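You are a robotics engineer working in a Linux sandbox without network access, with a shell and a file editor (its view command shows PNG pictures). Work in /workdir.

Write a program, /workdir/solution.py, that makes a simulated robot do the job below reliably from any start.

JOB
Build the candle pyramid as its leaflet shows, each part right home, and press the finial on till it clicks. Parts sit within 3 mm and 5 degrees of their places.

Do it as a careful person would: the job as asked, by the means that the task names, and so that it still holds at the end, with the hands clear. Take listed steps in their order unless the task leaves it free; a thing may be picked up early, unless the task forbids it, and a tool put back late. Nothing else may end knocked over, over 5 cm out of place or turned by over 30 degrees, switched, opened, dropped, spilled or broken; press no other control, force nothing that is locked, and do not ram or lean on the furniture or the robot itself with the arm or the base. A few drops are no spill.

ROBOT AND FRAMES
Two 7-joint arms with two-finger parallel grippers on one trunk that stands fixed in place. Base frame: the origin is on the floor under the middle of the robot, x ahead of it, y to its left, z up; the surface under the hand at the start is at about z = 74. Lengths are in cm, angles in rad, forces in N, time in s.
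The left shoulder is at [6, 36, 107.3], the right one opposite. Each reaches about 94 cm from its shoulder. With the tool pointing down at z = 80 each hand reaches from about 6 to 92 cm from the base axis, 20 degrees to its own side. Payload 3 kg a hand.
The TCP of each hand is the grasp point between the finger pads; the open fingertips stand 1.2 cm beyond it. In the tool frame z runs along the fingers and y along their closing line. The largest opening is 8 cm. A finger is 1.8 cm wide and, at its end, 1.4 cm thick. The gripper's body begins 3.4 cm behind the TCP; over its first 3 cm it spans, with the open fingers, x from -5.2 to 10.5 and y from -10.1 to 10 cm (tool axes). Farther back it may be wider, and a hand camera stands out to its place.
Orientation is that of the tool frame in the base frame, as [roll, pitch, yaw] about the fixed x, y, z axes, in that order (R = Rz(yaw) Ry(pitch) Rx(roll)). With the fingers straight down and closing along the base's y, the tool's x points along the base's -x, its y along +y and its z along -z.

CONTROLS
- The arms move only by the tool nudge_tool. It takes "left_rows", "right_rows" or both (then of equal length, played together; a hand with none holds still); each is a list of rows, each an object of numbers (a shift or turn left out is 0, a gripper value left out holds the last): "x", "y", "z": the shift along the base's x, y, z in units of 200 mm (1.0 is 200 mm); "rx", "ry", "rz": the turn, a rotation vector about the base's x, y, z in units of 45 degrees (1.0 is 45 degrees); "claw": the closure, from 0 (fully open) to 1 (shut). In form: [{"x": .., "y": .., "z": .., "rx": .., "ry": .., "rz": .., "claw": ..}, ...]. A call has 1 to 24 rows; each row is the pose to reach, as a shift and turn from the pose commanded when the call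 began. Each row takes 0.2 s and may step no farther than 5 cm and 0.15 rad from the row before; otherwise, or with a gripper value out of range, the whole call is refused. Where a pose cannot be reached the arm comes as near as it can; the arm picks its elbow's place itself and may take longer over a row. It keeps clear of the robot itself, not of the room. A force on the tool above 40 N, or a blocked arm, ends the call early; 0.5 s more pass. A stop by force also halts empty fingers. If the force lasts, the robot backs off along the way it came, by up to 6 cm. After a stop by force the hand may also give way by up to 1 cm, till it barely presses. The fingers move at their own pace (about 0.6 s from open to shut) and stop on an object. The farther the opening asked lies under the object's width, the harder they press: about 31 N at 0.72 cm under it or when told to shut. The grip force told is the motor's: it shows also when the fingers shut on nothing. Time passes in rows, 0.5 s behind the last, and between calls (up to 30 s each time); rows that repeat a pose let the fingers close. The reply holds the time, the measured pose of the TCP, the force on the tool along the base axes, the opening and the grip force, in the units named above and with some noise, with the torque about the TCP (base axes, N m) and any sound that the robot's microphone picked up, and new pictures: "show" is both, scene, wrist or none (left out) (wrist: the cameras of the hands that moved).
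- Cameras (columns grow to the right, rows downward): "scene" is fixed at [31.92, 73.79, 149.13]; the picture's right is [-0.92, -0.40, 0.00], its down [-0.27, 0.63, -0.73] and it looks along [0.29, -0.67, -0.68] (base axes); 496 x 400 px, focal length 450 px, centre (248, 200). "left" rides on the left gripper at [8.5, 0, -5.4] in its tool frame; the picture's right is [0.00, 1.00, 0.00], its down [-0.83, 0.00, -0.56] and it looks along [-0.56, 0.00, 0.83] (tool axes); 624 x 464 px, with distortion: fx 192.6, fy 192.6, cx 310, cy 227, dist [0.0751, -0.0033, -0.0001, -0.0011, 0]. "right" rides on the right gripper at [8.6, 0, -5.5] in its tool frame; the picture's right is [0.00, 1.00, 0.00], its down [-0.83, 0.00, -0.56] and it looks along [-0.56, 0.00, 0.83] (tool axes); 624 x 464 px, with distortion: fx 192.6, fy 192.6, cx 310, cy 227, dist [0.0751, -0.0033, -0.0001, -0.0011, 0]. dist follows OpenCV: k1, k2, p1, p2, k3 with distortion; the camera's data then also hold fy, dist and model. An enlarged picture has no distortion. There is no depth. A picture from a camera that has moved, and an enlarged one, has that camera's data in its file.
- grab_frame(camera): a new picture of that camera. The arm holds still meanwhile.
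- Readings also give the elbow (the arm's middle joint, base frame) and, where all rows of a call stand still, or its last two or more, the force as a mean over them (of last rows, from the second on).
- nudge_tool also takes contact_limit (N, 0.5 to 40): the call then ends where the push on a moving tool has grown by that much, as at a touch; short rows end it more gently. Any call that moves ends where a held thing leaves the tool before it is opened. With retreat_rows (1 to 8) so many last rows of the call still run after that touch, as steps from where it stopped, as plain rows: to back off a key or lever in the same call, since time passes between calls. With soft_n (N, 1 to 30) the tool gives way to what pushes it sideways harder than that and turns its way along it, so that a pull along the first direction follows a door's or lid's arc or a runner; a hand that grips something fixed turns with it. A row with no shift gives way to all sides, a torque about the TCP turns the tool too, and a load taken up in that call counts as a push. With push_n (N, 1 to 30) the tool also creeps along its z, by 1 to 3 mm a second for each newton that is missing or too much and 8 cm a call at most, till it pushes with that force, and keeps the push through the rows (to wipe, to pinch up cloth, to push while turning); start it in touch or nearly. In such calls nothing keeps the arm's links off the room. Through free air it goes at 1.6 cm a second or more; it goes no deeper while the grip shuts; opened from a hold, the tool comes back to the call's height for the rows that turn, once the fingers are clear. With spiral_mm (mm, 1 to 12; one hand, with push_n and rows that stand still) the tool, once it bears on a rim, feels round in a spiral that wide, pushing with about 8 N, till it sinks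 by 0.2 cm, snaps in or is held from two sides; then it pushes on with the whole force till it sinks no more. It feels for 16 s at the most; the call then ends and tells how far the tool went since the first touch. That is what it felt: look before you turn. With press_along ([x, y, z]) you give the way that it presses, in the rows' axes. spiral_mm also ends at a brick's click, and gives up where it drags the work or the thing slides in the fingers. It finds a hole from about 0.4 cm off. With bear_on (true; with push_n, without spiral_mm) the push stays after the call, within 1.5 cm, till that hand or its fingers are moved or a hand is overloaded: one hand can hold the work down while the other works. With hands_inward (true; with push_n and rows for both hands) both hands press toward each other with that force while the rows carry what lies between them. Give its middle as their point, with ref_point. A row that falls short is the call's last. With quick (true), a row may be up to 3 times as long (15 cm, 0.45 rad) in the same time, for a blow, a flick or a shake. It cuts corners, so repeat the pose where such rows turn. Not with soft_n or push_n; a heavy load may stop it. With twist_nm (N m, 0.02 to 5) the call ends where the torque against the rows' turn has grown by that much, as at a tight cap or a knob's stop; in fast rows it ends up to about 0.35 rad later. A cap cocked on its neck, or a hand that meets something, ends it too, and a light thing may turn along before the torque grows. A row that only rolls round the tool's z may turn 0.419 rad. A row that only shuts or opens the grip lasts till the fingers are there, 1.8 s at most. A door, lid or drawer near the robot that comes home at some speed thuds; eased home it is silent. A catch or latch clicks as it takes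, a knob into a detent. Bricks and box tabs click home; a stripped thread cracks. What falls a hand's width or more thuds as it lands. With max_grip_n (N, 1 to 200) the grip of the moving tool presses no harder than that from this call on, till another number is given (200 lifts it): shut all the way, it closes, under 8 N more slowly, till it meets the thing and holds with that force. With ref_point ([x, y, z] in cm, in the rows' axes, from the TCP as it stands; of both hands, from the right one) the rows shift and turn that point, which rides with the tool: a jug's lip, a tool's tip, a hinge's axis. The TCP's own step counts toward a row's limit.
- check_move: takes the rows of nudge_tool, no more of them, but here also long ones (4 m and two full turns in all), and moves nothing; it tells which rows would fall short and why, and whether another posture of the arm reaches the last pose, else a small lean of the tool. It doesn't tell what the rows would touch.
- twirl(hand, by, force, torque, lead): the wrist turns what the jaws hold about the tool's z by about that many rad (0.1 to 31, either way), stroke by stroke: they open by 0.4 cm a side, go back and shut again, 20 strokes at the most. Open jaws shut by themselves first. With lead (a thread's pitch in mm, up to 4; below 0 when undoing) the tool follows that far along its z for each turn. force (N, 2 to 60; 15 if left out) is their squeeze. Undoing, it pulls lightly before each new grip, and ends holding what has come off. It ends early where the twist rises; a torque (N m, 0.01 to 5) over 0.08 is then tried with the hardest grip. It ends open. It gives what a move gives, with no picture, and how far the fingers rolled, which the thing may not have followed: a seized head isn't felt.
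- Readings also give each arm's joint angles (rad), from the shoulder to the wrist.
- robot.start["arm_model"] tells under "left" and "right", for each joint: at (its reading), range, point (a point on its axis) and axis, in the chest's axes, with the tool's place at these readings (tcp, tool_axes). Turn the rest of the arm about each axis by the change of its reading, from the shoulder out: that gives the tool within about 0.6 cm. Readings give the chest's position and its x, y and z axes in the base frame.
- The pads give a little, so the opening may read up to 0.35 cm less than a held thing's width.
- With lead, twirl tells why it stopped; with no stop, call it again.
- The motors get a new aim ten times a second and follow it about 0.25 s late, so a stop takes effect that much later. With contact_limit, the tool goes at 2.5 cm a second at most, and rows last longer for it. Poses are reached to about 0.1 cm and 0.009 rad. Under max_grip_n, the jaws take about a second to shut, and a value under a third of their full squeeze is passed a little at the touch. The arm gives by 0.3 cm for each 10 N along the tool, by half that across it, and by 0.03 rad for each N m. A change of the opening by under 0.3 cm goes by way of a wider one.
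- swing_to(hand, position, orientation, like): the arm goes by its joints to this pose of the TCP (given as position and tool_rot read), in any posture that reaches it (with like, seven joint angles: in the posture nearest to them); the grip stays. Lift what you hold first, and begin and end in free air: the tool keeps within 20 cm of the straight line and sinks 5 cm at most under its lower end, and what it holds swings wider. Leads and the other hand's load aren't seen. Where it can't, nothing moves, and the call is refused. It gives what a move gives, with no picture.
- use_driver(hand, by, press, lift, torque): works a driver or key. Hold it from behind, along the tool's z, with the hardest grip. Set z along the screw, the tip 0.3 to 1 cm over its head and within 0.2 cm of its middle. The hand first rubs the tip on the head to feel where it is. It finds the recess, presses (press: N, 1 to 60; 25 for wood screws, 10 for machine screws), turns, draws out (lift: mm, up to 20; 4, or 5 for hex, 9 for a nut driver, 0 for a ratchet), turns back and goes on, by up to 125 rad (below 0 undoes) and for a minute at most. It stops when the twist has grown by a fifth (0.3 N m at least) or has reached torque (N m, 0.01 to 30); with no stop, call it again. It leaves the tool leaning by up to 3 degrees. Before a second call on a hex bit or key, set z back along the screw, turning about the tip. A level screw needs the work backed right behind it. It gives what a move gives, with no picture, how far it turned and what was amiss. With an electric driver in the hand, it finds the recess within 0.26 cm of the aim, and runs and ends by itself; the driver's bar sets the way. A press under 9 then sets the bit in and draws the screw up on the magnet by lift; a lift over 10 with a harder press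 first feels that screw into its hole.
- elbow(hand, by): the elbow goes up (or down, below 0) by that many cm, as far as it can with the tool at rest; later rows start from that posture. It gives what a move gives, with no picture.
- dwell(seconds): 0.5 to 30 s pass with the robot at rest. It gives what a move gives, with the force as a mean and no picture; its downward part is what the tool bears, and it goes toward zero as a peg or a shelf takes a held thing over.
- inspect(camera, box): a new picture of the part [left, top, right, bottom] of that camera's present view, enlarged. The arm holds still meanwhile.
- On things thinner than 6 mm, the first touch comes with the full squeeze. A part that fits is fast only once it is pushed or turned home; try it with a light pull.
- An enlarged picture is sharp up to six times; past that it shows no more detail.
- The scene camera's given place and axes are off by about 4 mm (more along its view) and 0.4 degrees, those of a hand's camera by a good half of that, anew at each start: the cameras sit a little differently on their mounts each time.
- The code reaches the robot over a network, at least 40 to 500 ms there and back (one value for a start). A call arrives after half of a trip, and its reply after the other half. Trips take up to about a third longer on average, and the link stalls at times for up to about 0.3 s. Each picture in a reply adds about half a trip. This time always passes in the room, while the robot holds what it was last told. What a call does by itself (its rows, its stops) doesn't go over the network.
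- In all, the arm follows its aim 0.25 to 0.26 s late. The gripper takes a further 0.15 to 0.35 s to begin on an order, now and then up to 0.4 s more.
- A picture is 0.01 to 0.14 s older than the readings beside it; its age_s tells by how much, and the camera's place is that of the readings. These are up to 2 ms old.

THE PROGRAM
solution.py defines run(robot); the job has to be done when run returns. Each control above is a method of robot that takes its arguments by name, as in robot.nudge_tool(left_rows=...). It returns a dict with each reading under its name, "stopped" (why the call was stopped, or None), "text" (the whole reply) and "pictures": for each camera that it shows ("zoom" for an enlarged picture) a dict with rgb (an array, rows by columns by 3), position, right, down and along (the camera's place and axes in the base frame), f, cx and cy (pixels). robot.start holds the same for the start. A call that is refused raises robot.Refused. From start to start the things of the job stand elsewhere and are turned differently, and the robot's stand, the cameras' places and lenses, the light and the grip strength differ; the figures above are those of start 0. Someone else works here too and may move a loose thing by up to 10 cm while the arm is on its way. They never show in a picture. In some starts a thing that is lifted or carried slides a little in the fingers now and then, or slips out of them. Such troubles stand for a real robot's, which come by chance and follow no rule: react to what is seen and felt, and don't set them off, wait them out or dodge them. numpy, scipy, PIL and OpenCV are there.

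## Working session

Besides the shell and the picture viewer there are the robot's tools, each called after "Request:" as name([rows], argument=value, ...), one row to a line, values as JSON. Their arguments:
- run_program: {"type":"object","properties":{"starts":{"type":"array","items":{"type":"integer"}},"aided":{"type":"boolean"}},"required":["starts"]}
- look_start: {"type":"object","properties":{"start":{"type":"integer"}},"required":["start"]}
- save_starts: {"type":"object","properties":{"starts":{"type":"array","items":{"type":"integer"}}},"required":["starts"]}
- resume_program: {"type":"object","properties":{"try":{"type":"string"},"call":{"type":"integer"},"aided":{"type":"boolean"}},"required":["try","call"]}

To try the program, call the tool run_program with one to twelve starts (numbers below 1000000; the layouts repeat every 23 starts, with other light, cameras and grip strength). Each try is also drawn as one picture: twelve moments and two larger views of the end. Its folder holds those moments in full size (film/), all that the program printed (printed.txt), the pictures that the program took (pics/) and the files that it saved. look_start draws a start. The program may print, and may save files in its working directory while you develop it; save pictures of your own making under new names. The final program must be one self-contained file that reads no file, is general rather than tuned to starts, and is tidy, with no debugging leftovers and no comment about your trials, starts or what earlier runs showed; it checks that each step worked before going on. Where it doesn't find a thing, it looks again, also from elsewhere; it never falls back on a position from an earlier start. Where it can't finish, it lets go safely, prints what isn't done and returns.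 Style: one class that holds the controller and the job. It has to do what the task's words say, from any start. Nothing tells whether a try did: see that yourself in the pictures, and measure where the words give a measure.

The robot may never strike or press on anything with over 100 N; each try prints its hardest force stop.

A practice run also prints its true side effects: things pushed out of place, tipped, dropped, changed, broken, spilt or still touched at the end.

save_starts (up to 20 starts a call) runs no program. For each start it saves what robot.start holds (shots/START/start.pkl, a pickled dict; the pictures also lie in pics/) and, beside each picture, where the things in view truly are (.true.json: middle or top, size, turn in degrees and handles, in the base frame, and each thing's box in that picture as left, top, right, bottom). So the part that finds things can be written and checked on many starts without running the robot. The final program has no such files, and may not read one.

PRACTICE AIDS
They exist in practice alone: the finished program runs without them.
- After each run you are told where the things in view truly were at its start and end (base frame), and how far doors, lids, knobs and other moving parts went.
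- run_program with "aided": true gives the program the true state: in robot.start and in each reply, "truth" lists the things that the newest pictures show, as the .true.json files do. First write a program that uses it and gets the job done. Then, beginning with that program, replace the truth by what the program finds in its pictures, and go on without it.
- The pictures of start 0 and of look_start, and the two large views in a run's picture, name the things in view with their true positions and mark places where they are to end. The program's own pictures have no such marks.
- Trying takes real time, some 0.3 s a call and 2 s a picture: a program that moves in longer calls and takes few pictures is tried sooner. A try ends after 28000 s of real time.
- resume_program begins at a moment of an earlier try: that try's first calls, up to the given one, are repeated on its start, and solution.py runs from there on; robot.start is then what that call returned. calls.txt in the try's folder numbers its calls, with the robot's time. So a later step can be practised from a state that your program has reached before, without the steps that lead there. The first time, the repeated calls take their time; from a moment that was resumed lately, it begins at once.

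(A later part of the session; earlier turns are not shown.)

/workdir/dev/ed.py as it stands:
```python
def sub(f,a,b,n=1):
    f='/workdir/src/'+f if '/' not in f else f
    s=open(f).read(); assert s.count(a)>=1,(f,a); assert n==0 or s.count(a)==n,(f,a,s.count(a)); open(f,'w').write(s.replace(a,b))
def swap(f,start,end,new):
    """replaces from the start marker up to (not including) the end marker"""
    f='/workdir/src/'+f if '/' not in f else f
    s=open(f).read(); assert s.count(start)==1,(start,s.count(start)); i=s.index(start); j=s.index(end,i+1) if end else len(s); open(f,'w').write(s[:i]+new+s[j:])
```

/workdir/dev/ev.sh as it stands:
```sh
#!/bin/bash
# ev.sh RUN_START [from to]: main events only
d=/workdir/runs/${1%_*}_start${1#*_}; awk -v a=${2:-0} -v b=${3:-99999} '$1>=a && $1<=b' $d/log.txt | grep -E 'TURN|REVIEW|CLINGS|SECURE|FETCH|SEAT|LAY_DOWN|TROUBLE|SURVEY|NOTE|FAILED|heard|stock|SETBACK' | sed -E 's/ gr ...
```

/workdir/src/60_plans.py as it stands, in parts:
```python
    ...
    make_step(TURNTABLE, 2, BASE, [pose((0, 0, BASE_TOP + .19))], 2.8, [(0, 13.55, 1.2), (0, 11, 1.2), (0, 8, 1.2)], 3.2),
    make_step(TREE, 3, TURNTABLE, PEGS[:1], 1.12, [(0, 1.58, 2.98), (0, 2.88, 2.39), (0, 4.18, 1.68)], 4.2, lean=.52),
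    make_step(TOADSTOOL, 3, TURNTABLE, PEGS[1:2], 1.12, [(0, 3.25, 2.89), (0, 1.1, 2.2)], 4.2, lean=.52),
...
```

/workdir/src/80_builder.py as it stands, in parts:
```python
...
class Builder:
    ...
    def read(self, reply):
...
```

```bash
cd /workdir && for d in runs/020_start* runs/021_start* runs/024_start*; do awk '/FETCH fir/{f=1; match($0,/grip \([^)]*\)/); g=substr($0,RSTART,RLENGTH)} f&&/cmd . 2 \{\}/{match($0,/F .*/); print FILENAME, g, substr($0,RSTART,40); f=0}' $d/log.txt | head -5; done | sed 's/runs.//; s/.log.txt//' | cut -c1-120
```

```text
020_start24 grip (-0.46 0.00 2.17 | 180.0 38.0 180.0) F [0.7, 0.0, -0.2] w 2.85 25.8
020_start31 grip (-0.37 0.00 2.23 | 180.0 30.0 180.0) F [0.5, -0.7, 0.1] w 2.78 24.8
020_start33 grip (-0.46 0.00 2.17 | 180.0 38.0 180.0) F [-0.1, 0.9, 0.6] w 4.21 0.1 left hand 
020_start33 grip (-0.46 0.00 2.17 | 180.0 38.0 180.0) F [-0.2, 1.1, 0.3] w 2.86 19.7
020_start36 grip (0.22 0.00 1.86 | 180.0 -38.0 180.0) F [0.2, 0.2, -0.5] w 2.86 21.6
020_start36 grip (-0.22 0.00 1.86 | 180.0 38.0 180.0) F [0.5, -0.8, 0.1] w 2.86 21.6
020_start37 grip (0.37 0.00 2.23 | 180.0 -30.0 180.0) F [0.3, -0.5, -1.2] w 2.81 14.1
020_start37 grip (-0.37 0.00 2.23 | 180.0 30.0 180.0) F [-0.6, 0.8, -0.1] w 2.84 13.9
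020_start38 grip (0.61 0.00 2.01 | 180.0 -55.0 180.0) F [-0.4, -0.2, 0.1] w 2.86 19.7
020_start39 grip (0.37 0.00 2.23 | 180.0 -30.0 180.0) F [-0.1, -0.3, -0.3] w 2.87 25.8
020_start42 grip (-0.37 0.00 2.23 | 180.0 30.0 180.0) F [-0.9, -0.3, -0.2] w 2.82 17.5
021_start47 grip (-0.37 0.00 2.23 | 180.0 30.0 180.0) F [0.0, -0.3, -0.5] w 2.87 20.8
021_start54 grip (-0.22 0.00 1.86 | 180.0 38.0 180.0) F [0.8, -0.2, -0.6] w 2.88 21.1
021_start55 grip (0.22 0.00 1.86 | 180.0 -38.0 180.0) F [-0.2, -0.5, 0.0] w 2.84 27.6
021_start55 grip (-0.46 0.00 2.17 | 180.0 38.0 180.0) F [-0.1, -0.7, -0.4] w 2.84 33.5
021_start56 grip (-0.37 0.00 2.23 | 180.0 30.0 180.0) F [1.1, -0.3, 0.6] w 2.83 20.5
021_start60 grip (0.46 0.00 2.17 | 180.0 -38.0 180.0) F [-0.5, -0.5, -0.4] w 2.84 21.0
021_start61 grip (-0.17 0.00 1.88 | 180.0 30.0 180.0) F [0.4, 0.3, -0.1] w 2.8 16.9
021_start62 grip (-0.37 0.00 2.23 | 180.0 30.0 180.0) F [-0.4, -0.2, -0.1] w 2.87 23.4
021_start65 grip (-0.37 0.00 2.23 | 180.0 30.0 180.0) F [-0.5, -0.1, -0.1] w 2.85 12.5
024_start69 grip (-0.46 0.00 4.77 | 180.0 38.0 180.0) F [-2.3, 0.1, 3.8] w 1.35 16.2
024_start71 grip (-0.37 0.00 3.53 | 180.0 30.0 180.0) F [0.2, -0.8, 3.3] w 2.11 15.3
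024_start71 grip (-0.37 0.00 3.53 | 180.0 30.0 180.0) F [1.6, -0.5, 3.1] w 2.13 20.2
024_start72 grip (0.29 0.00 3.08 | 180.0 -55.0 180.0) F [-0.5, -0.3, -0.2] w 2.66 30.2
024_start72 grip (-0.35 0.00 1.58 | -0.0 90.0 0.0) F [0.4, -0.6, -0.7] w 2.83 21.7
024_start72 grip (0.73 0.00 4.35 | 180.0 -77.0 180.0) F [-1.0, 0.6, -0.2] w 1.74 36.2
024_start73 grip (-0.22 0.00 3.16 | 180.0 38.0 180.0) F [-0.6, 0.0, 6.0] w 2.45 35.3
024_start74 grip (-0.22 0.00 3.16 | 180.0 38.0 180.0) F [3.6, 2.2, 6.5] w 2.28 21.9
024_start74 grip (-0.75 0.00 1.58 | -0.0 90.0 0.0) F [-0.1, -0.7, 2.6] w 2.83 21.5
024_start74 grip (0.73 0.00 4.35 | 180.0 -77.0 180.0) F [-0.8, 0.2, 0.2] w 1.44 15.9
024_start74 grip (0.73 0.00 4.35 | 180.0 -77.0 180.0) F [-0.1, 1.2, 0.6] w 1.44 15.2
024_start76 grip (0.61 0.00 4.61 | 180.0 -55.0 180.0) F [-0.6, 0.2, 4.4] w 1.61 43.0
024_start80 grip (-0.73 0.00 1.75 | 180.0 77.0 180.0) F [0.0, -0.6, 0.1] w 2.87 23.6 stops so 
024_start80 grip (0.73 0.00 4.35 | 180.0 -77.0 180.0) F [0.3, 0.2, -0.6] w 4.14 0.1 stops so f
024_start80 grip (-0.68 0.00 3.20 | 180.0 65.0 180.0) F [-0.2, 1.2, 0.5] w 1.86 0.0 stops so f
024_start80 grip (-0.73 0.00 1.75 | 180.0 77.0 180.0) F [-0.8, 0.1, 0.5] w 2.82 23.0 stops so 
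024_start80 grip (0.73 0.00 4.35 | 180.0 -77.0 180.0) F [-0.3, -0.3, 0.5] w 4.21 0.0 stops so 
024_start81 grip (-0.37 0.00 3.53 | 180.0 30.0 180.0) F [-0.2, -0.3, 3.5] w 2.13 10.8
024_start81 grip (-0.37 0.00 3.53 | 180.0 30.0 180.0) F [0.5, 1.3, 4.8] w 2.14 10.3
024_start86 grip (0.61 0.00 4.61 | 180.0 -55.0 180.0) F [-0.3, -1.0, 0.8] w 1.71 21.8
024_start89 grip (0.07 0.00 3.22 | 180.0 -12.0 180.0) F [-0.2, -1.0, 5.8] w 2.35 26.6 stops so
```

```bash
cd /workdir && python - <<'E'
exec(open('/workdir/dev/ed.py').read())
sub('60_plans.py',"[(0, 1.58, 2.98), (0, 2.88, 2.39), (0, 4.18, 1.68)]","[(0, 1.58, 2.98)]")
E
dev/ev.sh 024_89 280 900 | cut -c1-120; grep -n -i "force on\|40 N\|blocked" runs/024_start8[09]/log.txt | cut -c1-330; echo; dev/ev.sh 024_72 1380
```

```text
 290.7   NOTE toadstool 0 off [0.01 0.02 0.04] 0.1 deg
 290.7 FETCH fir tree left cost 5.9 seat 0  goal (69.35 0.45 77.13 | -0.1 -0.1 -9.9)
 312.8 SEAT fir tree left cost 4.0 seat 0  goal (69.35 0.45 77.13 | -0.1 -0.1 -9.9)
 331.4   SECURE fir tree 1.76
 333.1 TROUBLE ('the fir tree slipped out of the fingers')
 333.1 SETBACK ('the fir tree slipped out of the fingers')
 337.9 SURVEY
 379.7 REVIEW
 379.7 stock#86 missing []
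 379.7   NOTE fir tree None off [0. 0. 0.] 0.0 deg
 392.5 TURN turntable right -135 cost 9.8
 433.1 TURN turntable right -135 cost 17.5
 482.6 TURN turntable right -45 cost 10.0
 512.9 TURN turntable right -45 cost 8.1
 543.1 TURN turntable right -135 cost 11.8
 585.8 TURN turntable right -45 cost 16.2
 632.3 TURN turntable right -90 cost 15.2
 677.2 TURN turntable right -135 cost 10.3
 708.2 TURN turntable right -45 cost 13.5
 745.3 TURN turntable right -135 cost 8.6
 779.9 TURN turntable right -45 cost 22.2
 813.3 TURN turntable right -135 cost 10.3
 844.1 TURN turntable right -45 cost 13.5
 878.5 TURN turntable right -135 cost 8.3
runs/024_start80/log.txt:84: 119.1 c49    cmd r 13 {'contact_limit': 5} (71.71 -38.96 77.30 | 176.2 -34.2 -44.7) F [1.8, 0.0, 5.8] w 1.11 25.5 stops so far: 1, the hardest at 40 N stopped in row 10 (right hand): the force on the tool passed its limit at 40 N (the readings are from after the stop); the commanded pose is now the m
runs/024_start80/log.txt:86: 120.5 c50    cmd r 2 {} (71.68 -38.95 77.33 | 176.2 -34.6 -44.7) F [-1.4, 0.4, -0.6] w 2.34 0.1 stops so far: 1, the hardest at 40 N
runs/024_start80/log.txt:88: 122.3 c52    cmd r 2 {} (71.73 -38.90 77.54 | 175.9 -34.7 -44.6) F [0.6, 1.9, 3.8] w 1.09 26.9 stops so far: 1, the hardest at 40 N
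runs/024_start80/log.txt:89: 123.5 c53    cmd r 2 {} (71.68 -38.97 77.32 | 175.9 -34.7 -44.6) F [0.0, 0.3, -0.1] w 2.28 0.0 stops so far: 1, the hardest at 40 N
runs/024_start80/log.txt:91: 125.7 c55    cmd r 2 {} (71.69 -38.94 77.43 | 176.0 -34.7 -44.6) F [-0.3, -0.5, 2.5] w 1.11 24.2 stops so far: 1, the hardest at 40 N
runs/024_start80/log.txt:92: 127.1 c56    cmd r 2 {} (71.68 -38.96 77.32 | 176.0 -34.7 -44.6) F [-0.4, -0.2, 0.3] w 2.31 0.1 stops so far: 1, the hardest at 40 N
runs/024_start80/log.txt:94: 128.8 c58    cmd r 2 {} (71.69 -38.94 77.35 | 175.9 -34.5 -44.5) F [0.7, -0.5, 2.9] w 1.11 25.4 stops so far: 1, the hardest at 40 N
runs/024_start80/log.txt:95: 130.0 c59    cmd r 2 {} (71.72 -39.01 77.27 | 175.9 -34.5 -44.5) F [-0.3, -0.1, -0.2] w 2.33 0.0 stops so far: 1, the hardest at 40 N
runs/024_start80/log.txt:96: 132.8 c60    cmd r 11 {'contact_limit': 5} (71.69 -38.99 82.34 | 175.9 -34.5 -44.6) F [-0.2, -0.5, -0.6] w 2.33 0.1 stops so far: 1, the hardest at 40 N
runs/024_start80/log.txt:99: 142.0 c62    cmd l 9 {} (60.27 27.65 95.70 | -179.8 -0.1 -119.1) F [0.0, 0.8, 0.0] w 3.15 0.1 stops so far: 1, the hardest at 40 N
runs/024_start80/log.txt:102: 143.1 c64    cmd l 1 {'contact_limit': 5} (60.27 27.65 95.70 | -179.8 -0.2 -119.1) F [0.7, -0.5, 1.2] w 3.15 0.0 stops so far: 1, the hardest at 40 N
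runs/024_start80/log.txt:103: 145.6 c65    cmd l 9 {'contact_limit': 5} (60.23 27.71 91.65 | -179.8 -0.2 -118.5) F [-0.6, 0.0, -0.6] w 3.15 0.0 stops so far: 1, the hardest at 40 N
runs/024_start80/log.txt:105: 146.6 c67    cmd l 1 {'contact_limit': 5} (60.18 27.81 91.66 | -179.8 -0.2 -119.0) F [0.0, -0.1, 0.1] w 3.15 0.0 stops so far: 1, the hardest at 40 N
runs/024_start80/log.txt:106: 149.2 c68    cmd l 10 {'contact_limit': 5} (60.09 27.79 88.59 | 179.7 -0.2 -119.0) F [-0.2, -0.3, -0.8] w 3.15 0.0 stops so far: 1, the hardest at 40 N
runs/024_start80/log.txt:107: 151.1 c69    cmd l 2 {} (60.14 27.77 88.58 | 179.7 -0.2 -119.0) F [0.2, 0.8, -0.3] w 1.11 24.2 stops so far: 1, the hardest at 40 N
runs/024_start80/log.txt:108: 152.9 c70    cmd l 6 {} (60.25 27.73 92.20 | 179.7 -0.2 -119.0) F [0.3, 0.5, -0.3] w 1.11 24.4 stops so far: 1, the hardest at 40 N
runs/024_start80/log.txt:111: 159.0 c72    cmd l 24 {} (52.88 4.94 95.74 | -179.8 0.1 71.6) F [0.4, 0.9, 0.0] w 1.11 23.6 stops so far: 1, the hardest at 40 N
runs/024_start80/log.txt:112: 162.2 c73    cmd l 13 {} (65.61 -3.48 96.40 | 179.6 -0.1 -14.0) F [-0.3, 0.5, -0.5] w 1.11 24.6 stops so far: 1, the hardest at 40 N
runs/024_start80/log.txt:115: 168.3 c75    cmd r 15 {} (61.07 -36.44 97.74 | -179.9 50.1 -61.4) F [0.6, -1.2, 0.0] w 7.99 0.0 stops so far: 1, the hardest at 40 N
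runs/024_start80/log.txt:120: 169.9 c80    cmd l 1 {'contact_limit': 5} (65.60 -3.50 96.42 | 179.6 -0.1 -14.4) F [0.4, -0.3, -0.3] w 1.11 24.1 stops so far: 1, the hardest at 40 N
runs/024_start80/log.txt:122: 171.7 c81    cmd l 6 {'contact_limit': 5} (65.60 -3.44 93.36 | 179.6 -0.1 -14.4) F [-0.7, -1.0, -0.2] w 1.11 24.0 stops so far: 1, the hardest at 40 N
runs/024_start80/log.txt:126: 173.1 c84    cmd l 1 {'contact_limit': 5} (65.68 -3.50 93.16 | 179.6 -0.1 -14.4) F [0.3, -0.7, -0.3] w 1.11 24.3 stops so far: 1, the hardest at 40 N
runs/024_start80/log.txt:128: 178.5 c85    cmd l 24 {'contact_limit': 5} (65.67 -3.49 90.11 | 179.6 -0.1 -14.4) F [-0.8, 1.3, 3.2] w 1.11 23.3 stops so far: 1, the hardest at 40 N
runs/024_start80/log.txt:129: 179.7 c86    cmd l 1 {'contact_limit': 5} (65.64 -3.49 90.11 | 179.6 -0.1 -14.4) F [0.3, 0.2, 0.6] w 1.11 24.2 stops so far: 1, the hardest at 40 N TOUCH 1 (
runs/024_start80/log.txt:131: 181.1 c87    cmd l 2 {} (65.64 -3.49 90.11 | 179.6 -0.1 -14.4) F [-1.0, 0.5, 0.5] w 3.19 0.1 stops so far: 1, the hardest at 40 N
runs/024_start80/log.txt:132: 184.2 c89    cmd l 11 {'contact_limit': 5} (65.72 -3.52 95.17 | 179.6 -0.1 -14.4) F [-0.3, 0.7, -0.8] w 3.19 0.0 stops so far: 1, the hardest at 40 N
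runs/024_start80/log.txt:138: 198.4 c92    cmd r 24 {} (41.13 5.99 87.79 | -164.4 23.0 -160.9) F [0.2, -0.1, -0.2] w 4.17 0.0 stops so far: 1, the hardest at 40 N
runs/024_start80/log.txt:139: 200.0 c93    cmd r 4 {} (51.45 14.34 85.52 | -179.3 31.1 -173.1) F [0.3, -0.3, -0.7] w 4.17 0.0 stops so far: 1, the hardest at 40 N
runs/024_start80/log.txt:143: 203.7 c96    cmd r 1 {'contact_limit': 5} (51.28 14.39 85.41 | -179.7 29.8 -173.7) F [-0.1, -0.6, 0.0] w 4.17 0.0 stops so far: 1, the hardest at 40 N
runs/024_start80/log.txt:144: 205.9 c97    cmd r 8 {'contact_limit': 5} (51.33 14.23 81.73 | -180.0 29.3 -174.4) F [0.7, 0.2, -0.3] w 4.17 0.0 stops so far: 1, the hardest at 40 N
runs/024_start80/log.txt:146: 206.9 c99    cmd r 1 {'contact_limit': 5} (51.34 14.56 81.78 | 179.9 30.3 -177.3) F [0.4, -0.1, 0.6] w 4.17 0.0 stops so far: 1, the hardest at 40 N
runs/024_start80/log.txt:147: 209.5 c100    cmd r 10 {'contact_limit': 5} (51.42 14.56 78.86 | -179.8 29.6 -177.1) F [-0.6, -0.1, 0.2] w 4.17 0.1 stops so far: 1, the hardest at 40 N
runs/024_start80/log.txt:148: 210.9 c101    cmd r 2 {} (51.42 14.55 78.85 | -179.8 29.6 -177.1) F [-1.2, 0.2, 0.2] w 2.7 19.7 stops so far: 1, the hardest at 40 N
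runs/024_start80/log.txt:149: 212.7 c102    cmd r 6 {} (51.45 14.53 82.27 | -179.8 29.6 -177.1) F [0.3, -0.2, 0.0] w 2.7 19.4 stops so far: 1, the hardest at 40 N
runs/024_start80/log.txt:152: 219.4 c104    cmd l 24 {} (54.46 35.94 104.37 | 179.2 -0.2 145.4) F [-1.3, 0.2, -0.2] w 3.19 0.0 stops so far: 1, the hardest at 40 N
runs/024_start80/log.txt:153: 221.0 c105    cmd l 5 {} (45.98 41.96 106.02 | -179.9 0.2 -179.9) F [0.2, 0.4, 0.5] w 3.19 0.0 stops so far: 1, the hardest at 40 N
runs/024_start80/log.txt:155: 226.9 c106    cmd r 24 {} (57.89 -8.56 95.66 | 163.6 7.1 -51.0) F [-0.7, -0.4, -1.4] w 2.7 19.0 stops so far: 1, the hardest at 40 N
runs/024_start80/log.txt:156: 228.9 c107    cmd r 7 {} (67.98 -7.12 99.75 | -179.3 30.0 -13.7) F [0.3, 0.2, 0.0] w 2.7 19.1 stops so far: 1, the hardest at 40 N
runs/024_start80/log.txt:160: 234.6 c109    cmd l 14 {} (84.45 21.61 96.76 | 179.8 50.3 95.9) F [-0.7, 1.0, -0.7] w 8.0 0.0 stops so far: 1, the hardest at 40 N
runs/024_start80/log.txt:166: 236.5 c114    cmd r 1 {'contact_limit': 5} (67.90 -7.07 99.73 | -179.4 30.0 -13.9) F [0.0, 0.1, -0.5] w 2.7 19.6 stops so far: 1, the hardest at 40 N
runs/024_start80/log.txt:168: 241.9 c115    cmd r 24 {'contact_limit': 5} (67.83 -6.99 87.83 | -179.4 30.0 -13.8) F [-0.2, -0.6, 0.9] w 2.7 19.3 stops so far: 1, the hardest at 40 N
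runs/024_start80/log.txt:169: 244.6 c116    cmd r 10 {'contact_limit': 5} (67.84 -6.96 82.87 | -179.4 30.0 -13.9) F [0.8, 0.5, -0.4] w 2.7 19.4 stops so far: 1, the hardest at 40 N
runs/024_start80/log.txt:174: 246.3 c119    cmd r 1 {'contact_limit': 5} (67.81 -7.00 82.61 | -179.4 30.0 -13.9) F [-0.2, 0.0, -0.5] w 2.7 19.4 stops so far: 1, the hardest at 40 N
runs/024_start80/log.txt:176: 249.6 c120    cmd r 13 {'contact_limit': 5} (67.79 -7.04 81.09 | -179.4 30.0 -13.8) F [-0.7, 0.8, 0.3] w 2.7 19.3 stops so far: 1, the hardest at 40 N TOUCH 13 
runs/024_start80/log.txt:178: 251.0 c121    cmd r 2 {} (67.72 -7.00 81.09 | -179.4 30.0 -13.9) F [0.4, -0.5, 0.0] w 4.21 0.1 stops so far: 1, the hardest at 40 N
runs/024_start80/log.txt:179: 254.1 c123    cmd r 11 {'contact_limit': 5} (67.81 -6.96 86.18 | -179.4 29.9 -13.8) F [0.8, -0.3, 0.5] w 4.21 0.0 stops so far: 1, the hardest at 40 N
runs/024_start80/log.txt:185: 266.9 c126    cmd l 12 {} (58.86 39.55 87.21 | -179.9 -17.9 85.5) F [-0.5, -0.2, -0.1] w 4.08 0.2 stops so far: 1, the hardest at 40 N
runs/024_start80/log.txt:189: 268.9 c129    cmd l 1 {'contact_limit': 5} (58.93 39.67 87.19 | -179.9 -17.9 83.8) F [-1.1, 0.1, 0.3] w 4.08 0.1 stops so far: 1, the hardest at 40 N
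runs/024_start80/log.txt:190: 272.7 c130    cmd l 16 {'contact_limit': 5} (59.19 39.72 79.59 | 179.9 -18.4 83.3) F [-0.3, 0.3, 0.3] w 4.08 0.0 stops so far: 1, the hardest at 40 N
runs/024_start80/log.txt:192: 273.9 c132    cmd l 1 {'contact_limit': 5} (58.93 39.79 79.59 | 179.9 -18.3 83.3) F [-0.1, -0.2, 0.4] w 4.08 0.0 stops so far: 1, the hardest at 40 N
runs/024_start80/log.txt:193: 276.5 c133    cmd l 10 {'contact_limit': 5} (58.90 39.88 76.78 | 179.8 -18.0 83.4) F [-0.8, 0.1, 0.0] w 4.08 0.0 stops so far: 1, the hardest at 40 N
runs/024_start80/log.txt:194: 278.4 c134    cmd l 2 {} (58.90 39.90 76.78 | 179.8 -18.0 83.8) F [-0.3, -1.0, -0.4] w 2.65 23.7 stops so far: 1, the hardest at 40 N
runs/024_start80/log.txt:195: 280.3 c135    cmd l 6 {} (58.99 39.87 80.24 | 179.8 -18.0 83.8) F [0.7, -0.6, -1.0] w 2.65 23.3 stops so far: 1, the hardest at 40 N
runs/024_start80/log.txt:198: 286.7 c137    cmd r 24 {} (49.62 -35.93 103.35 | 176.5 -3.2 -152.3) F [0.2, 0.5, -0.4] w 4.21 0.1 stops so far: 1, the hardest at 40 N
runs/024_start80/log.txt:199: 288.1 c138    cmd r 4 {} (46.15 -42.16 105.84 | 179.7 0.3 -179.9) F [-0.3, 0.2, -1.0] w 4.21 0.0 stops so far: 1, the hardest at 40 N
runs/024_start80/log.txt:202: 297.0 c140    cmd l 24 {} (63.10 1.96 98.30 | 179.5 -14.6 -173.4) F [0.3, 0.2, 0.5] w 2.65 23.1 stops so far: 1, the hardest at 40 N
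runs/024_start80/log.txt:203: 298.1 c141    cmd l 2 {} (67.68 -0.01 98.50 | 179.7 -17.5 -165.5) F [0.9, 0.6, -1.0] w 2.65 23.6 stops so far: 1, the hardest at 40 N
runs/024_start80/log.txt:207: 304.6 c143    cmd r 18 {} (76.27 -20.77 93.20 | 179.5 47.4 -67.8) F [0.3, 0.4, 0.0] w 8.01 0.0 stops so far: 1, the hardest at 40 N
runs/024_start80/log.txt:213: 306.4 c148    cmd l 1 {'contact_limit': 5} (67.64 0.01 98.53 | 179.7 -17.4 -165.5) F [0.7, -0.2, -0.1] w 2.65 22.8 stops so far: 1, the hardest at 40 N
runs/024_start80/log.txt:215: 311.9 c149    cmd l 24 {'contact_limit': 5} (67.72 0.06 86.55 | 179.7 -17.5 -165.5) F [0.6, -0.1, -0.3] w 2.65 23.6 stops so far: 1, the hardest at 40 N
runs/024_start80/log.txt:216: 314.4 c150    cmd l 10 {'contact_limit': 5} (67.63 -0.10 81.68 | 179.7 -17.5 -165.5) F [-0.3, -0.1, 0.0] w 2.65 23.5 stops so far: 1, the hardest at 40 N
runs/024_start80/log.txt:221: 316.1 c153    cmd l 1 {'contact_limit': 5} (67.68 -0.16 81.44 | 179.7 -17.4 -165.5) F [0.5, -0.6, 1.1] w 2.65 23.5 stops so far: 1, the hardest at 40 N
runs/024_start80/log.txt:223: 319.4 c154    cmd l 13 {'contact_limit': 5} (67.64 -0.10 79.93 | 179.7 -17.5 -165.5) F [-1.0, 0.6, 4.3] w 2.65 23.1 stops so far: 1, the hardest at 40 N
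runs/024_start80/log.txt:225: 320.8 c155    cmd l 2 {} (67.64 -0.09 79.70 | 179.7 -17.5 -165.0) F [0.5, 0.1, -0.5] w 4.15 0.0 stops so far: 1, the hardest at 40 N
runs/024_start80/log.txt:226: 323.9 c157    cmd l 11 {'contact_limit': 5} (67.56 -0.12 84.62 | 179.7 -17.5 -165.1) F [-0.5, -0.2, 1.1] w 4.15 0.0 stops so far: 1, the hardest at 40 N
runs/024_start80/log.txt:232: 358.4 c160    cmd l 22 {} (49.59 4.20 83.24 | 169.5 -29.8 90.3) F [0.0, 0.4, 1.0] w 4.15 0.0 stops so far: 1, the hardest at 40 N
runs/024_start80/log.txt:235: 359.4 c162    cmd l 1 {'contact_limit': 5} (49.52 4.26 83.17 | 169.5 -29.8 90.5) F [-1.2, 0.0, -0.1] w 4.15 0.0 stops so far: 1, the hardest at 40 N
runs/024_start80/log.txt:236: 361.8 c163    cmd l 9 {'contact_limit': 5} (49.42 4.18 79.13 | 169.0 -29.6 90.8) F [0.1, 0.0, -0.8] w 4.15 0.1 stops so far: 1, the hardest at 40 N
runs/024_start80/log.txt:238: 362.8 c165    cmd l 1 {'contact_limit': 5} (49.41 4.18 79.12 | 169.6 -29.8 90.0) F [0.1, -0.5, 0.5] w 4.15 0.1 stops so far: 1, the hardest at 40 N
runs/024_start80/log.txt:239: 366.0 c166    cmd l 11 {'contact_limit': 5} (49.55 4.25 76.11 | 169.6 -29.8 90.5) F [0.8, 0.5, 0.2] w 4.15 0.0 stops so far: 1, the hardest at 40 N TOUCH 11 
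runs/024_start80/log.txt:240: 367.2 c167    cmd l 2 {} (49.55 4.25 76.10 | 169.6 -29.8 90.5) F [0.0, -0.6, 0.1] w 2.87 23.6 stops so far: 1, the hardest at 40 N
runs/024_start80/log.txt:241: 369.0 c168    cmd l 6 {} (49.48 4.23 79.57 | 169.6 -29.8 90.5) F [-0.5, -0.5, -0.6] w 2.87 22.8 stops so far: 1, the hardest at 40 N
runs/024_start80/log.txt:244: 377.4 c170    cmd l 24 {} (54.93 23.99 85.48 | -176.9 -21.1 -116.9) F [0.9, 0.1, 0.2] w 2.87 23.0 stops so far: 1, the hardest at 40 N
runs/024_start80/log.txt:245: 379.0 c171    cmd l 5 {} (59.90 25.21 79.88 | 179.6 -25.9 -88.9) F [-0.3, 0.4, -0.9] w 2.87 23.6 stops so far: 1, the hardest at 40 N
runs/024_start80/log.txt:248: 381.2 c173    cmd l 3 {'contact_limit': 5} (59.99 25.27 78.32 | 179.6 -25.9 -88.9) F [0.4, -0.1, 0.0] w 2.87 22.7 stops so far: 1, the hardest at 40 N
runs/024_start80/log.txt:250: 383.5 c174    cmd l 13 {'contact_limit': 5} (60.16 25.37 77.04 | 179.6 -25.9 -88.9) F [-0.3, 1.3, 0.4] w 2.87 23.3 stops so far: 1, the hardest at 40 N TOUCH 9 (
runs/024_start80/log.txt:252: 384.7 c175    cmd l 2 {} (60.16 25.37 77.04 | 179.6 -25.9 -88.9) F [-0.2, 0.6, -0.3] w 4.14 0.1 stops so far: 1, the hardest at 40 N
runs/024_start80/log.txt:253: 387.8 c177    cmd l 11 {'contact_limit': 5} (60.02 25.35 82.07 | 179.6 -25.9 -88.9) F [-0.4, 0.0, -0.1] w 4.14 0.0 stops so far: 1, the hardest at 40 N
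runs/024_start80/log.txt:256: 423.5 c179    cmd l 24 {} (60.16 27.74 85.59 | -172.0 28.5 108.5) F [0.2, 0.4, 0.7] w 4.14 0.0 stops so far: 1, the hardest at 40 N
runs/024_start80/log.txt:257: 424.5 c180    cmd l 2 {} (60.22 27.84 85.50 | 179.5 30.2 92.5) F [0.3, 0.2, -0.6] w 4.14 0.1 stops so far: 1, the hardest at 40 N
runs/024_start80/log.txt:260: 425.5 c182    cmd l 1 {'contact_limit': 5} (60.23 28.06 85.40 | 179.6 30.2 92.7) F [0.0, 0.6, -0.4] w 4.14 0.1 stops so far: 1, the hardest at 40 N
< truncated lines 106-705 >
... 0.1 stops so far: 1, the hardest at 40 N
runs/024_start89/log.txt:1060:1834.4 c726    cmd r 13 {'contact_limit': 5} (67.08 3.74 96.32 | -179.9 -0.2 146.5) F [-0.6, -0.7, -0.1] w 3.22 0.1 stops so far: 1, the hardest at 40 N
runs/024_start89/log.txt:1064:1853.7 c728    cmd r 14 {} (67.04 3.69 99.18 | -180.0 0.1 -124.1) F [0.8, 0.5, -0.3] w 3.22 0.0 stops so far: 1, the hardest at 40 N
runs/024_start89/log.txt:1068:1854.8 c730    cmd r 1 {'contact_limit': 5} (67.12 3.77 99.16 | 180.0 0.0 -124.0) F [0.0, -0.6, -0.6] w 3.22 0.0 stops so far: 1, the hardest at 40 N
runs/024_start89/log.txt:1069:1857.8 c731    cmd r 12 {'contact_limit': 5} (66.98 3.55 93.39 | 180.0 0.0 -124.5) F [-0.9, 0.4, 0.2] w 3.22 0.0 stops so far: 1, the hardest at 40 N
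runs/024_start89/log.txt:1072:1859.0 c733    cmd r 1 {'contact_limit': 5} (67.08 3.65 93.44 | 180.0 0.1 -124.5) F [0.1, -0.5, 0.0] w 3.22 0.0 stops so far: 1, the hardest at 40 N
runs/024_start89/log.txt:1073:1861.8 c734    cmd r 11 {'contact_limit': 5} (67.01 3.85 90.32 | -180.0 0.0 -124.0) F [0.1, -0.6, 0.7] w 3.22 0.0 stops so far: 1, the hardest at 40 N
runs/024_start89/log.txt:1074:1863.7 c735    cmd r 2 {} (67.01 3.84 90.32 | -180.0 0.0 -124.0) F [-0.6, -0.6, 0.0] w 1.12 26.3 stops so far: 1, the hardest at 40 N
runs/024_start89/log.txt:1075:1869.1 c736    cmd r 24 {} (67.18 3.77 90.32 | -179.9 -0.2 153.1) F [-0.3, -1.6, 0.7] w 1.12 26.4 stops so far: 1, the hardest at 40 N
runs/024_start89/log.txt:1076:1870.1 c737    cmd r 2 {} (67.24 3.81 90.32 | -179.8 -0.2 146.2) F [-0.7, -2.2, 1.6] w 1.12 26.5 stops so far: 1, the hardest at 40 N
runs/024_start89/log.txt:1077:1871.3 c738    cmd r 2 {} (67.31 3.88 90.33 | 179.8 -0.1 146.2) F [0.0, -0.1, 0.4] w 3.2 0.0 stops so far: 1, the hardest at 40 N
runs/024_start89/log.txt:1078:1874.5 c739    cmd r 13 {'contact_limit': 5} (67.34 3.82 96.33 | 179.7 -0.1 146.2) F [-0.3, 0.5, 0.8] w 3.2 0.1 stops so far: 1, the hardest at 40 N
runs/024_start89/log.txt:1082:1883.5 c741    cmd r 20 {} (66.96 3.62 99.11 | -179.9 -0.1 -78.9) F [0.5, -0.3, -0.4] w 3.2 0.1 stops so far: 1, the hardest at 40 N
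runs/024_start89/log.txt:1086:1884.6 c743    cmd r 1 {'contact_limit': 5} (67.00 3.72 99.09 | -179.8 -0.1 -79.1) F [-1.0, 0.1, -0.7] w 3.2 0.0 stops so far: 1, the hardest at 40 N
runs/024_start89/log.txt:1087:1887.6 c744    cmd r 12 {'contact_limit': 5} (67.12 3.67 93.29 | 179.8 0.3 -78.1) F [-0.4, 0.5, 0.2] w 3.2 0.1 stops so far: 1, the hardest at 40 N
runs/024_start89/log.txt:1090:1888.8 c746    cmd r 1 {'contact_limit': 5} (67.10 3.69 93.28 | -179.9 -0.1 -78.7) F [0.1, -0.1, -0.3] w 3.2 0.1 stops so far: 1, the hardest at 40 N
runs/024_start89/log.txt:1091:1891.3 c747    cmd r 10 {'contact_limit': 5} (67.06 3.59 90.45 | -179.9 -0.1 -78.1) F [-0.5, 0.2, -0.5] w 3.2 0.0 stops so far: 1, the hardest at 40 N
runs/024_start89/log.txt:1092:1892.8 c748    cmd r 2 {} (67.07 3.59 90.46 | -180.0 -0.1 -78.2) F [0.8, -1.0, -0.1] w 1.07 29.5 stops so far: 1, the hardest at 40 N
runs/024_start89/log.txt:1093:1898.2 c749    cmd r 24 {} (67.00 3.79 90.45 | -179.8 -0.3 157.7) F [-0.2, 0.1, 0.6] w 1.07 29.8 stops so far: 1, the hardest at 40 N
runs/024_start89/log.txt:1094:1899.2 c750    cmd r 2 {} (66.98 3.74 90.45 | 179.9 -0.2 146.9) F [0.2, 0.0, 0.5] w 1.07 29.4 stops so far: 1, the hardest at 40 N
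runs/024_start89/log.txt:1095:1900.3 c751    cmd r 2 {} (66.95 3.71 90.47 | 179.7 -0.2 146.9) F [0.2, 0.5, 0.8] w 3.22 0.0 stops so far: 1, the hardest at 40 N
runs/024_start89/log.txt:1096:1903.5 c752    cmd r 13 {'contact_limit': 5} (67.04 3.78 96.55 | 179.7 -0.2 146.9) F [0.0, -0.3, -0.8] w 3.22 0.0 stops so far: 1, the hardest at 40 N
runs/024_start89/log.txt:1100:1915.5 c754    cmd r 5 {} (66.99 3.67 99.03 | 180.0 -0.3 177.6) F [-0.3, 0.2, 0.2] w 3.22 0.1 stops so far: 1, the hardest at 40 N
runs/024_start89/log.txt:1105:1917.5 c757    cmd r 1 {'contact_limit': 5} (67.11 3.71 99.05 | -179.7 0.2 176.9) F [-0.2, -0.4, 0.0] w 3.22 0.0 stops so far: 1, the hardest at 40 N
runs/024_start89/log.txt:1106:1920.5 c758    cmd r 12 {'contact_limit': 5} (67.02 3.74 93.25 | 179.9 0.1 176.9) F [-0.2, 0.6, 0.5] w 3.22 0.1 stops so far: 1, the hardest at 40 N
runs/024_start89/log.txt:1109:1921.6 c760    cmd r 1 {'contact_limit': 5} (67.10 3.67 93.25 | 179.9 -0.0 176.9) F [-0.5, -0.8, 0.3] w 3.22 0.2 stops so far: 1, the hardest at 40 N
runs/024_start89/log.txt:1110:1924.2 c761    cmd r 10 {'contact_limit': 5} (67.03 3.72 90.43 | 179.9 -0.0 176.9) F [-0.6, -0.1, -0.2] w 3.22 0.0 stops so far: 1, the hardest at 40 N
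runs/024_start89/log.txt:1111:1925.6 c762    cmd r 2 {} (67.05 3.71 90.44 | -179.9 -0.2 176.9) F [0.1, 0.3, 0.3] w 1.13 29.4 stops so far: 1, the hardest at 40 N
runs/024_start89/log.txt:1112:1931.0 c763    cmd r 24 {} (67.09 3.68 90.41 | -179.9 -0.3 135.8) F [0.1, 0.3, 0.7] w 1.13 29.7 stops so far: 1, the hardest at 40 N
runs/024_start89/log.txt:1113:1932.0 c764    cmd r 2 {} (67.08 3.69 90.41 | -179.9 -0.4 132.0) F [-0.2, 0.7, 0.6] w 1.13 29.4 stops so far: 1, the hardest at 40 N
runs/024_start89/log.txt:1114:1933.4 c765    cmd r 2 {} (67.08 3.69 90.42 | -179.9 -0.4 132.1) F [0.1, -0.4, -0.3] w 3.22 0.1 stops so far: 1, the hardest at 40 N
runs/024_start89/log.txt:1115:1936.6 c766    cmd r 13 {'contact_limit': 5} (67.00 3.76 96.41 | -179.9 -0.4 132.0) F [-0.1, 0.2, -0.2] w 3.22 0.0 stops so far: 1, the hardest at 40 N
runs/024_start89/log.txt:1119:1951.8 c768    cmd r 8 {} (67.09 3.73 99.19 | -179.9 0.1 177.5) F [-0.3, 0.5, 0.4] w 3.22 0.1 stops so far: 1, the hardest at 40 N
runs/024_start89/log.txt:1124:1953.8 c771    cmd r 1 {'contact_limit': 5} (67.19 3.64 99.19 | 179.7 0.4 176.8) F [-0.3, -0.7, 0.6] w 3.22 0.0 stops so far: 1, the hardest at 40 N
runs/024_start89/log.txt:1125:1956.8 c772    cmd r 12 {'contact_limit': 5} (67.06 3.66 93.26 | -179.8 0.1 176.8) F [-0.3, -0.5, -0.5] w 3.22 0.0 stops so far: 1, the hardest at 40 N
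runs/024_start89/log.txt:1128:1958.0 c774    cmd r 1 {'contact_limit': 5} (67.06 3.65 93.28 | 179.9 -0.3 177.3) F [-0.3, 0.4, 0.1] w 3.22 0.1 stops so far: 1, the hardest at 40 N
runs/024_start89/log.txt:1129:1960.7 c775    cmd r 10 {'contact_limit': 5} (67.11 3.67 90.32 | -180.0 -0.2 176.8) F [0.2, -1.4, 0.1] w 3.22 0.0 stops so far: 1, the hardest at 40 N
runs/024_start89/log.txt:1130:1962.6 c776    cmd r 2 {} (67.09 3.72 90.40 | -179.8 0.1 176.8) F [-0.2, 0.0, 0.5] w 1.13 26.5 stops so far: 1, the hardest at 40 N
runs/024_start89/log.txt:1131:1968.0 c777    cmd r 24 {} (67.14 3.69 90.40 | -180.0 0.0 135.4) F [0.1, 0.0, 1.0] w 1.13 26.9 stops so far: 1, the hardest at 40 N
runs/024_start89/log.txt:1132:1969.0 c778    cmd r 2 {} (67.09 3.73 90.40 | 179.9 0.1 131.8) F [-0.3, -0.5, 3.5] w 1.13 26.9 stops so far: 1, the hardest at 40 N
runs/024_start89/log.txt:1133:1970.4 c779    cmd r 2 {} (67.09 3.73 90.29 | 179.9 0.1 131.8) F [0.8, 0.1, 0.5] w 3.23 0.1 stops so far: 1, the hardest at 40 N
runs/024_start89/log.txt:1134:1973.6 c780    cmd r 13 {'contact_limit': 5} (67.08 3.74 96.32 | 179.9 0.1 131.8) F [0.3, 0.3, -0.5] w 3.23 0.0 stops so far: 1, the hardest at 40 N
runs/024_start89/log.txt:1138:1993.8 c782    cmd r 10 {} (67.08 3.64 99.10 | -179.6 0.0 -168.4) F [0.5, 0.0, 0.6] w 3.23 0.0 stops so far: 1, the hardest at 40 N
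runs/024_start89/log.txt:1143:1995.9 c785    cmd r 1 {'contact_limit': 5} (67.07 3.64 99.09 | 179.7 0.1 -167.6) F [0.1, 0.7, -0.4] w 3.23 0.2 stops so far: 1, the hardest at 40 N
runs/024_start89/log.txt:1144:1998.9 c786    cmd r 12 {'contact_limit': 5} (67.11 3.70 93.43 | -179.8 -0.0 -167.7) F [-0.8, -0.2, -0.9] w 3.23 0.1 stops so far: 1, the hardest at 40 N
runs/024_start89/log.txt:1147:2000.0 c788    cmd r 1 {'contact_limit': 5} (67.11 3.70 93.44 | -179.8 0.0 -167.2) F [-0.7, 0.3, -0.5] w 3.23 0.0 stops so far: 1, the hardest at 40 N
runs/024_start89/log.txt:1148:2002.8 c789    cmd r 11 {'contact_limit': 5} (67.04 3.71 90.35 | 179.7 0.0 -167.1) F [-0.1, 0.1, -0.3] w 3.23 0.1 stops so far: 1, the hardest at 40 N
runs/024_start89/log.txt:1149:2004.7 c790    cmd r 2 {} (67.04 3.73 90.36 | 179.7 0.0 -167.1) F [0.1, 0.4, 0.2] w 1.13 26.6 stops so far: 1, the hardest at 40 N
runs/024_start89/log.txt:1150:2010.1 c791    cmd r 24 {} (66.99 3.74 90.36 | 179.8 0.0 151.5) F [-0.1, 0.2, 3.1] w 1.13 26.7 stops so far: 1, the hardest at 40 N
runs/024_start89/log.txt:1151:2011.1 c792    cmd r 2 {} (67.05 3.73 90.35 | 179.7 -0.1 147.8) F [0.5, -0.6, 2.2] w 1.13 26.6 stops so far: 1, the hardest at 40 N
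runs/024_start89/log.txt:1152:2012.5 c793    cmd r 2 {} (67.05 3.73 90.24 | 179.6 -0.1 147.8) F [-0.6, -1.3, 0.3] w 3.22 0.1 stops so far: 1, the hardest at 40 N
runs/024_start89/log.txt:1153:2015.7 c794    cmd r 13 {'contact_limit': 5} (66.95 3.76 96.29 | 179.6 -0.1 147.8) F [0.2, 0.6, 0.3] w 3.22 0.1 stops so far: 1, the hardest at 40 N
runs/024_start89/log.txt:1157:2043.0 c796    cmd r 18 {} (67.13 3.74 99.21 | -180.0 0.1 -92.1) F [-0.3, 0.5, -0.1] w 3.22 0.0 stops so far: 1, the hardest at 40 N
runs/024_start89/log.txt:1161:2044.2 c798    cmd r 1 {'contact_limit': 5} (67.05 3.60 99.23 | -179.9 0.1 -92.8) F [-0.3, -0.2, -0.9] w 3.22 0.0 stops so far: 1, the hardest at 40 N
runs/024_start89/log.txt:1162:2047.2 c799    cmd r 12 {'contact_limit': 5} (67.09 3.78 93.37 | 180.0 0.1 -92.8) F [-0.1, -1.1, -0.3] w 3.22 0.1 stops so far: 1, the hardest at 40 N
runs/024_start89/log.txt:1165:2048.3 c801    cmd r 1 {'contact_limit': 5} (67.05 3.73 93.40 | 179.8 -0.3 -93.3) F [0.0, -0.6, -0.5] w 3.22 0.1 stops so far: 1, the hardest at 40 N
runs/024_start89/log.txt:1166:2051.1 c802    cmd r 11 {'contact_limit': 5} (67.10 3.75 90.35 | 180.0 -0.5 -93.0) F [0.1, -0.3, -0.4] w 3.22 0.1 stops so far: 1, the hardest at 40 N
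runs/024_start89/log.txt:1167:2053.2 c803    cmd r 2 {} (67.10 3.75 90.36 | -179.9 -0.5 -93.0) F [-0.2, -0.4, -0.6] w 1.13 26.9 stops so far: 1, the hardest at 40 N
runs/024_start89/log.txt:1168:2058.6 c804    cmd r 24 {} (67.08 3.64 90.34 | -179.9 -0.2 143.0) F [-0.2, -0.2, 1.4] w 1.13 26.4 stops so far: 1, the hardest at 40 N
runs/024_start89/log.txt:1169:2059.6 c805    cmd r 2 {} (67.09 3.62 90.34 | -180.0 -0.5 131.8) F [0.7, 0.1, 0.4] w 1.13 26.9 stops so far: 1, the hardest at 40 N
runs/024_start89/log.txt:1170:2060.8 c806    cmd r 2 {} (67.09 3.64 90.34 | -180.0 -0.8 131.9) F [-1.4, 0.1, 0.9] w 3.2 0.0 stops so far: 1, the hardest at 40 N
runs/024_start89/log.txt:1171:2064.0 c807    cmd r 13 {'contact_limit': 5} (67.07 3.60 96.35 | -180.0 -0.8 131.9) F [-1.0, 0.7, -0.4] w 3.2 0.2 stops so far: 1, the hardest at 40 N
runs/024_start89/log.txt:1175:2072.7 c809    cmd r 8 {} (67.00 3.71 99.19 | -179.8 0.1 177.3) F [-0.4, 0.2, 1.2] w 3.2 0.0 stops so far: 1, the hardest at 40 N
runs/024_start89/log.txt:1180:2075.0 c812    cmd r 1 {'contact_limit': 5} (67.05 3.71 99.17 | 179.7 0.0 175.2) F [0.1, -0.1, 0.1] w 3.2 0.1 stops so far: 1, the hardest at 40 N
runs/024_start89/log.txt:1181:2078.1 c813    cmd r 12 {'contact_limit': 5} (67.11 3.72 93.42 | 179.8 -0.0 175.2) F [0.4, -0.1, -0.1] w 3.2 0.0 stops so far: 1, the hardest at 40 N
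runs/024_start89/log.txt:1184:2079.2 c815    cmd r 1 {'contact_limit': 5} (67.06 3.73 93.39 | -179.7 0.2 175.6) F [-0.8, 0.4, -0.9] w 3.2 0.2 stops so far: 1, the hardest at 40 N
runs/024_start89/log.txt:1185:2081.9 c816    cmd r 11 {'contact_limit': 5} (66.93 3.72 90.28 | -180.0 -0.2 175.2) F [-0.2, -0.2, -0.1] w 3.2 0.0 stops so far: 1, the hardest at 40 N
runs/024_start89/log.txt:1186:2083.6 c817    cmd r 2 {} (66.97 3.69 90.31 | -179.9 -0.2 175.2) F [0.8, 1.1, 0.1] w 1.14 29.5 stops so far: 1, the hardest at 40 N
runs/024_start89/log.txt:1187:2088.9 c818    cmd r 24 {} (66.90 3.77 90.31 | 179.9 0.2 134.1) F [1.2, -0.4, 2.9] w 1.14 29.2 stops so far: 1, the hardest at 40 N
runs/024_start89/log.txt:1188:2089.9 c819    cmd r 2 {} (66.92 3.78 90.31 | 179.9 -0.4 129.9) F [0.9, 0.4, 3.4] w 1.14 29.6 stops so far: 1, the hardest at 40 N
runs/024_start89/log.txt:1189:2091.4 c820    cmd r 2 {} (66.94 3.79 90.20 | 179.9 -0.4 129.9) F [1.3, -0.8, -0.5] w 3.21 0.0 stops so far: 1, the hardest at 40 N
runs/024_start89/log.txt:1190:2094.6 c821    cmd r 13 {'contact_limit': 5} (66.90 3.74 96.22 | 179.9 -0.4 129.9) F [0.6, 0.6, -0.2] w 3.21 0.1 stops so far: 1, the hardest at 40 N
runs/024_start89/log.txt:1194:2113.5 c823    cmd r 22 {} (67.08 3.66 99.19 | -179.7 -0.0 -79.4) F [0.1, 0.0, 0.5] w 3.21 0.1 stops so far: 1, the hardest at 40 N
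runs/024_start89/log.txt:1198:2114.6 c825    cmd r 1 {'contact_limit': 5} (67.06 3.70 99.20 | 179.9 -0.3 -77.7) F [-0.3, -0.1, -0.6] w 3.21 0.1 stops so far: 1, the hardest at 40 N
runs/024_start89/log.txt:1199:2117.6 c826    cmd r 12 {'contact_limit': 5} (67.04 3.68 93.29 | 179.9 0.2 -77.3) F [-1.0, 1.2, 0.0] w 3.21 0.0 stops so far: 1, the hardest at 40 N
runs/024_start89/log.txt:1202:2118.7 c828    cmd r 1 {'contact_limit': 5} (67.06 3.67 93.31 | -179.8 -0.2 -77.8) F [0.0, -0.4, 0.0] w 3.21 0.0 stops so far: 1, the hardest at 40 N
runs/024_start89/log.txt:1203:2121.3 c829    cmd r 10 {'contact_limit': 5} (67.06 3.68 90.28 | 179.8 -0.5 -77.8) F [0.8, -0.9, 0.9] w 3.21 0.0 stops so far: 1, the hardest at 40 N
runs/024_start89/log.txt:1204:2122.9 c830    cmd r 2 {} (67.01 3.71 90.28 | -180.0 -0.6 -77.8) F [0.3, -0.5, -0.3] w 1.1 29.6 stops so far: 1, the hardest at 40 N
runs/024_start89/log.txt:1205:2128.3 c831    cmd r 24 {} (67.07 3.72 90.28 | -179.9 -0.4 158.2) F [0.7, -0.3, 0.1] w 1.1 29.6 stops so far: 1, the hardest at 40 N
runs/024_start89/log.txt:1206:2129.5 c832    cmd r 2 {} (67.06 3.65 90.31 | 179.7 -0.7 147.0) F [-0.2, -1.5, -0.1] w 1.1 29.8 stops so far: 1, the hardest at 40 N
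runs/024_start89/log.txt:1207:2130.7 c833    cmd r 2 {} (67.05 3.66 90.32 | 179.7 -0.6 147.0) F [-0.1, -0.6, -0.4] w 3.23 0.0 stops so far: 1, the hardest at 40 N
runs/024_start89/log.txt:1208:2133.9 c834    cmd r 13 {'contact_limit': 5} (67.12 3.69 96.36 | 179.7 -0.6 147.0) F [0.4, -0.9, 0.2] w 3.23 0.2 stops so far: 1, the hardest at 40 N

1391.9 SEAT vane right cost 1.2 seat 4  goal (66.37 8.38 92.40 | 0.8 -1.6 87.0)
1424.5   NOTE vane None off [0. 0. 0.] 0.0 deg
1438.6 REVIEW
1438.6 FETCH finial right cost 0.4 seat 0  goal (66.16 6.34 92.29 | -0.0 0.0 113.3)
1447.7   fit#242 finial loose FAILED ['0.00/0.01', '0.11/0.32', '0.10/0.39'] [0.01] sh 0.9 d [0. 0. 0.] [-0. -0.  0.] (66.41 -38.7
1447.7 TROUBLE ('the finial is not where it was expected')
1447.7 SETBACK ('the finial is not where it was expected')
1450.6 SURVEY
1512.1 REVIEW
1512.1   fit#265 finial loose FAILED ['0.00/0.04', '0.01/0.17', '0.01/0.09'] [0.12 0.02 0.01 0.02 0.02] sh 4.3 d [0. 0. 0.] [-0. -
1512.1 stock#266 missing []
1512.1 FETCH finial right cost 0.8 seat 0  goal (66.19 6.38 92.21 | 0.0 -0.0 114.6)
1533.7 SEAT finial right cost 0.0 seat 0  goal (66.19 6.38 92.21 | 0.0 -0.0 129.6)
1560.3    heard: snap TOUCH 13 
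1565.0   NOTE finial 0 off [ 0.   -0.    0.03] 0.2 deg
1583.6 REVIEW
```

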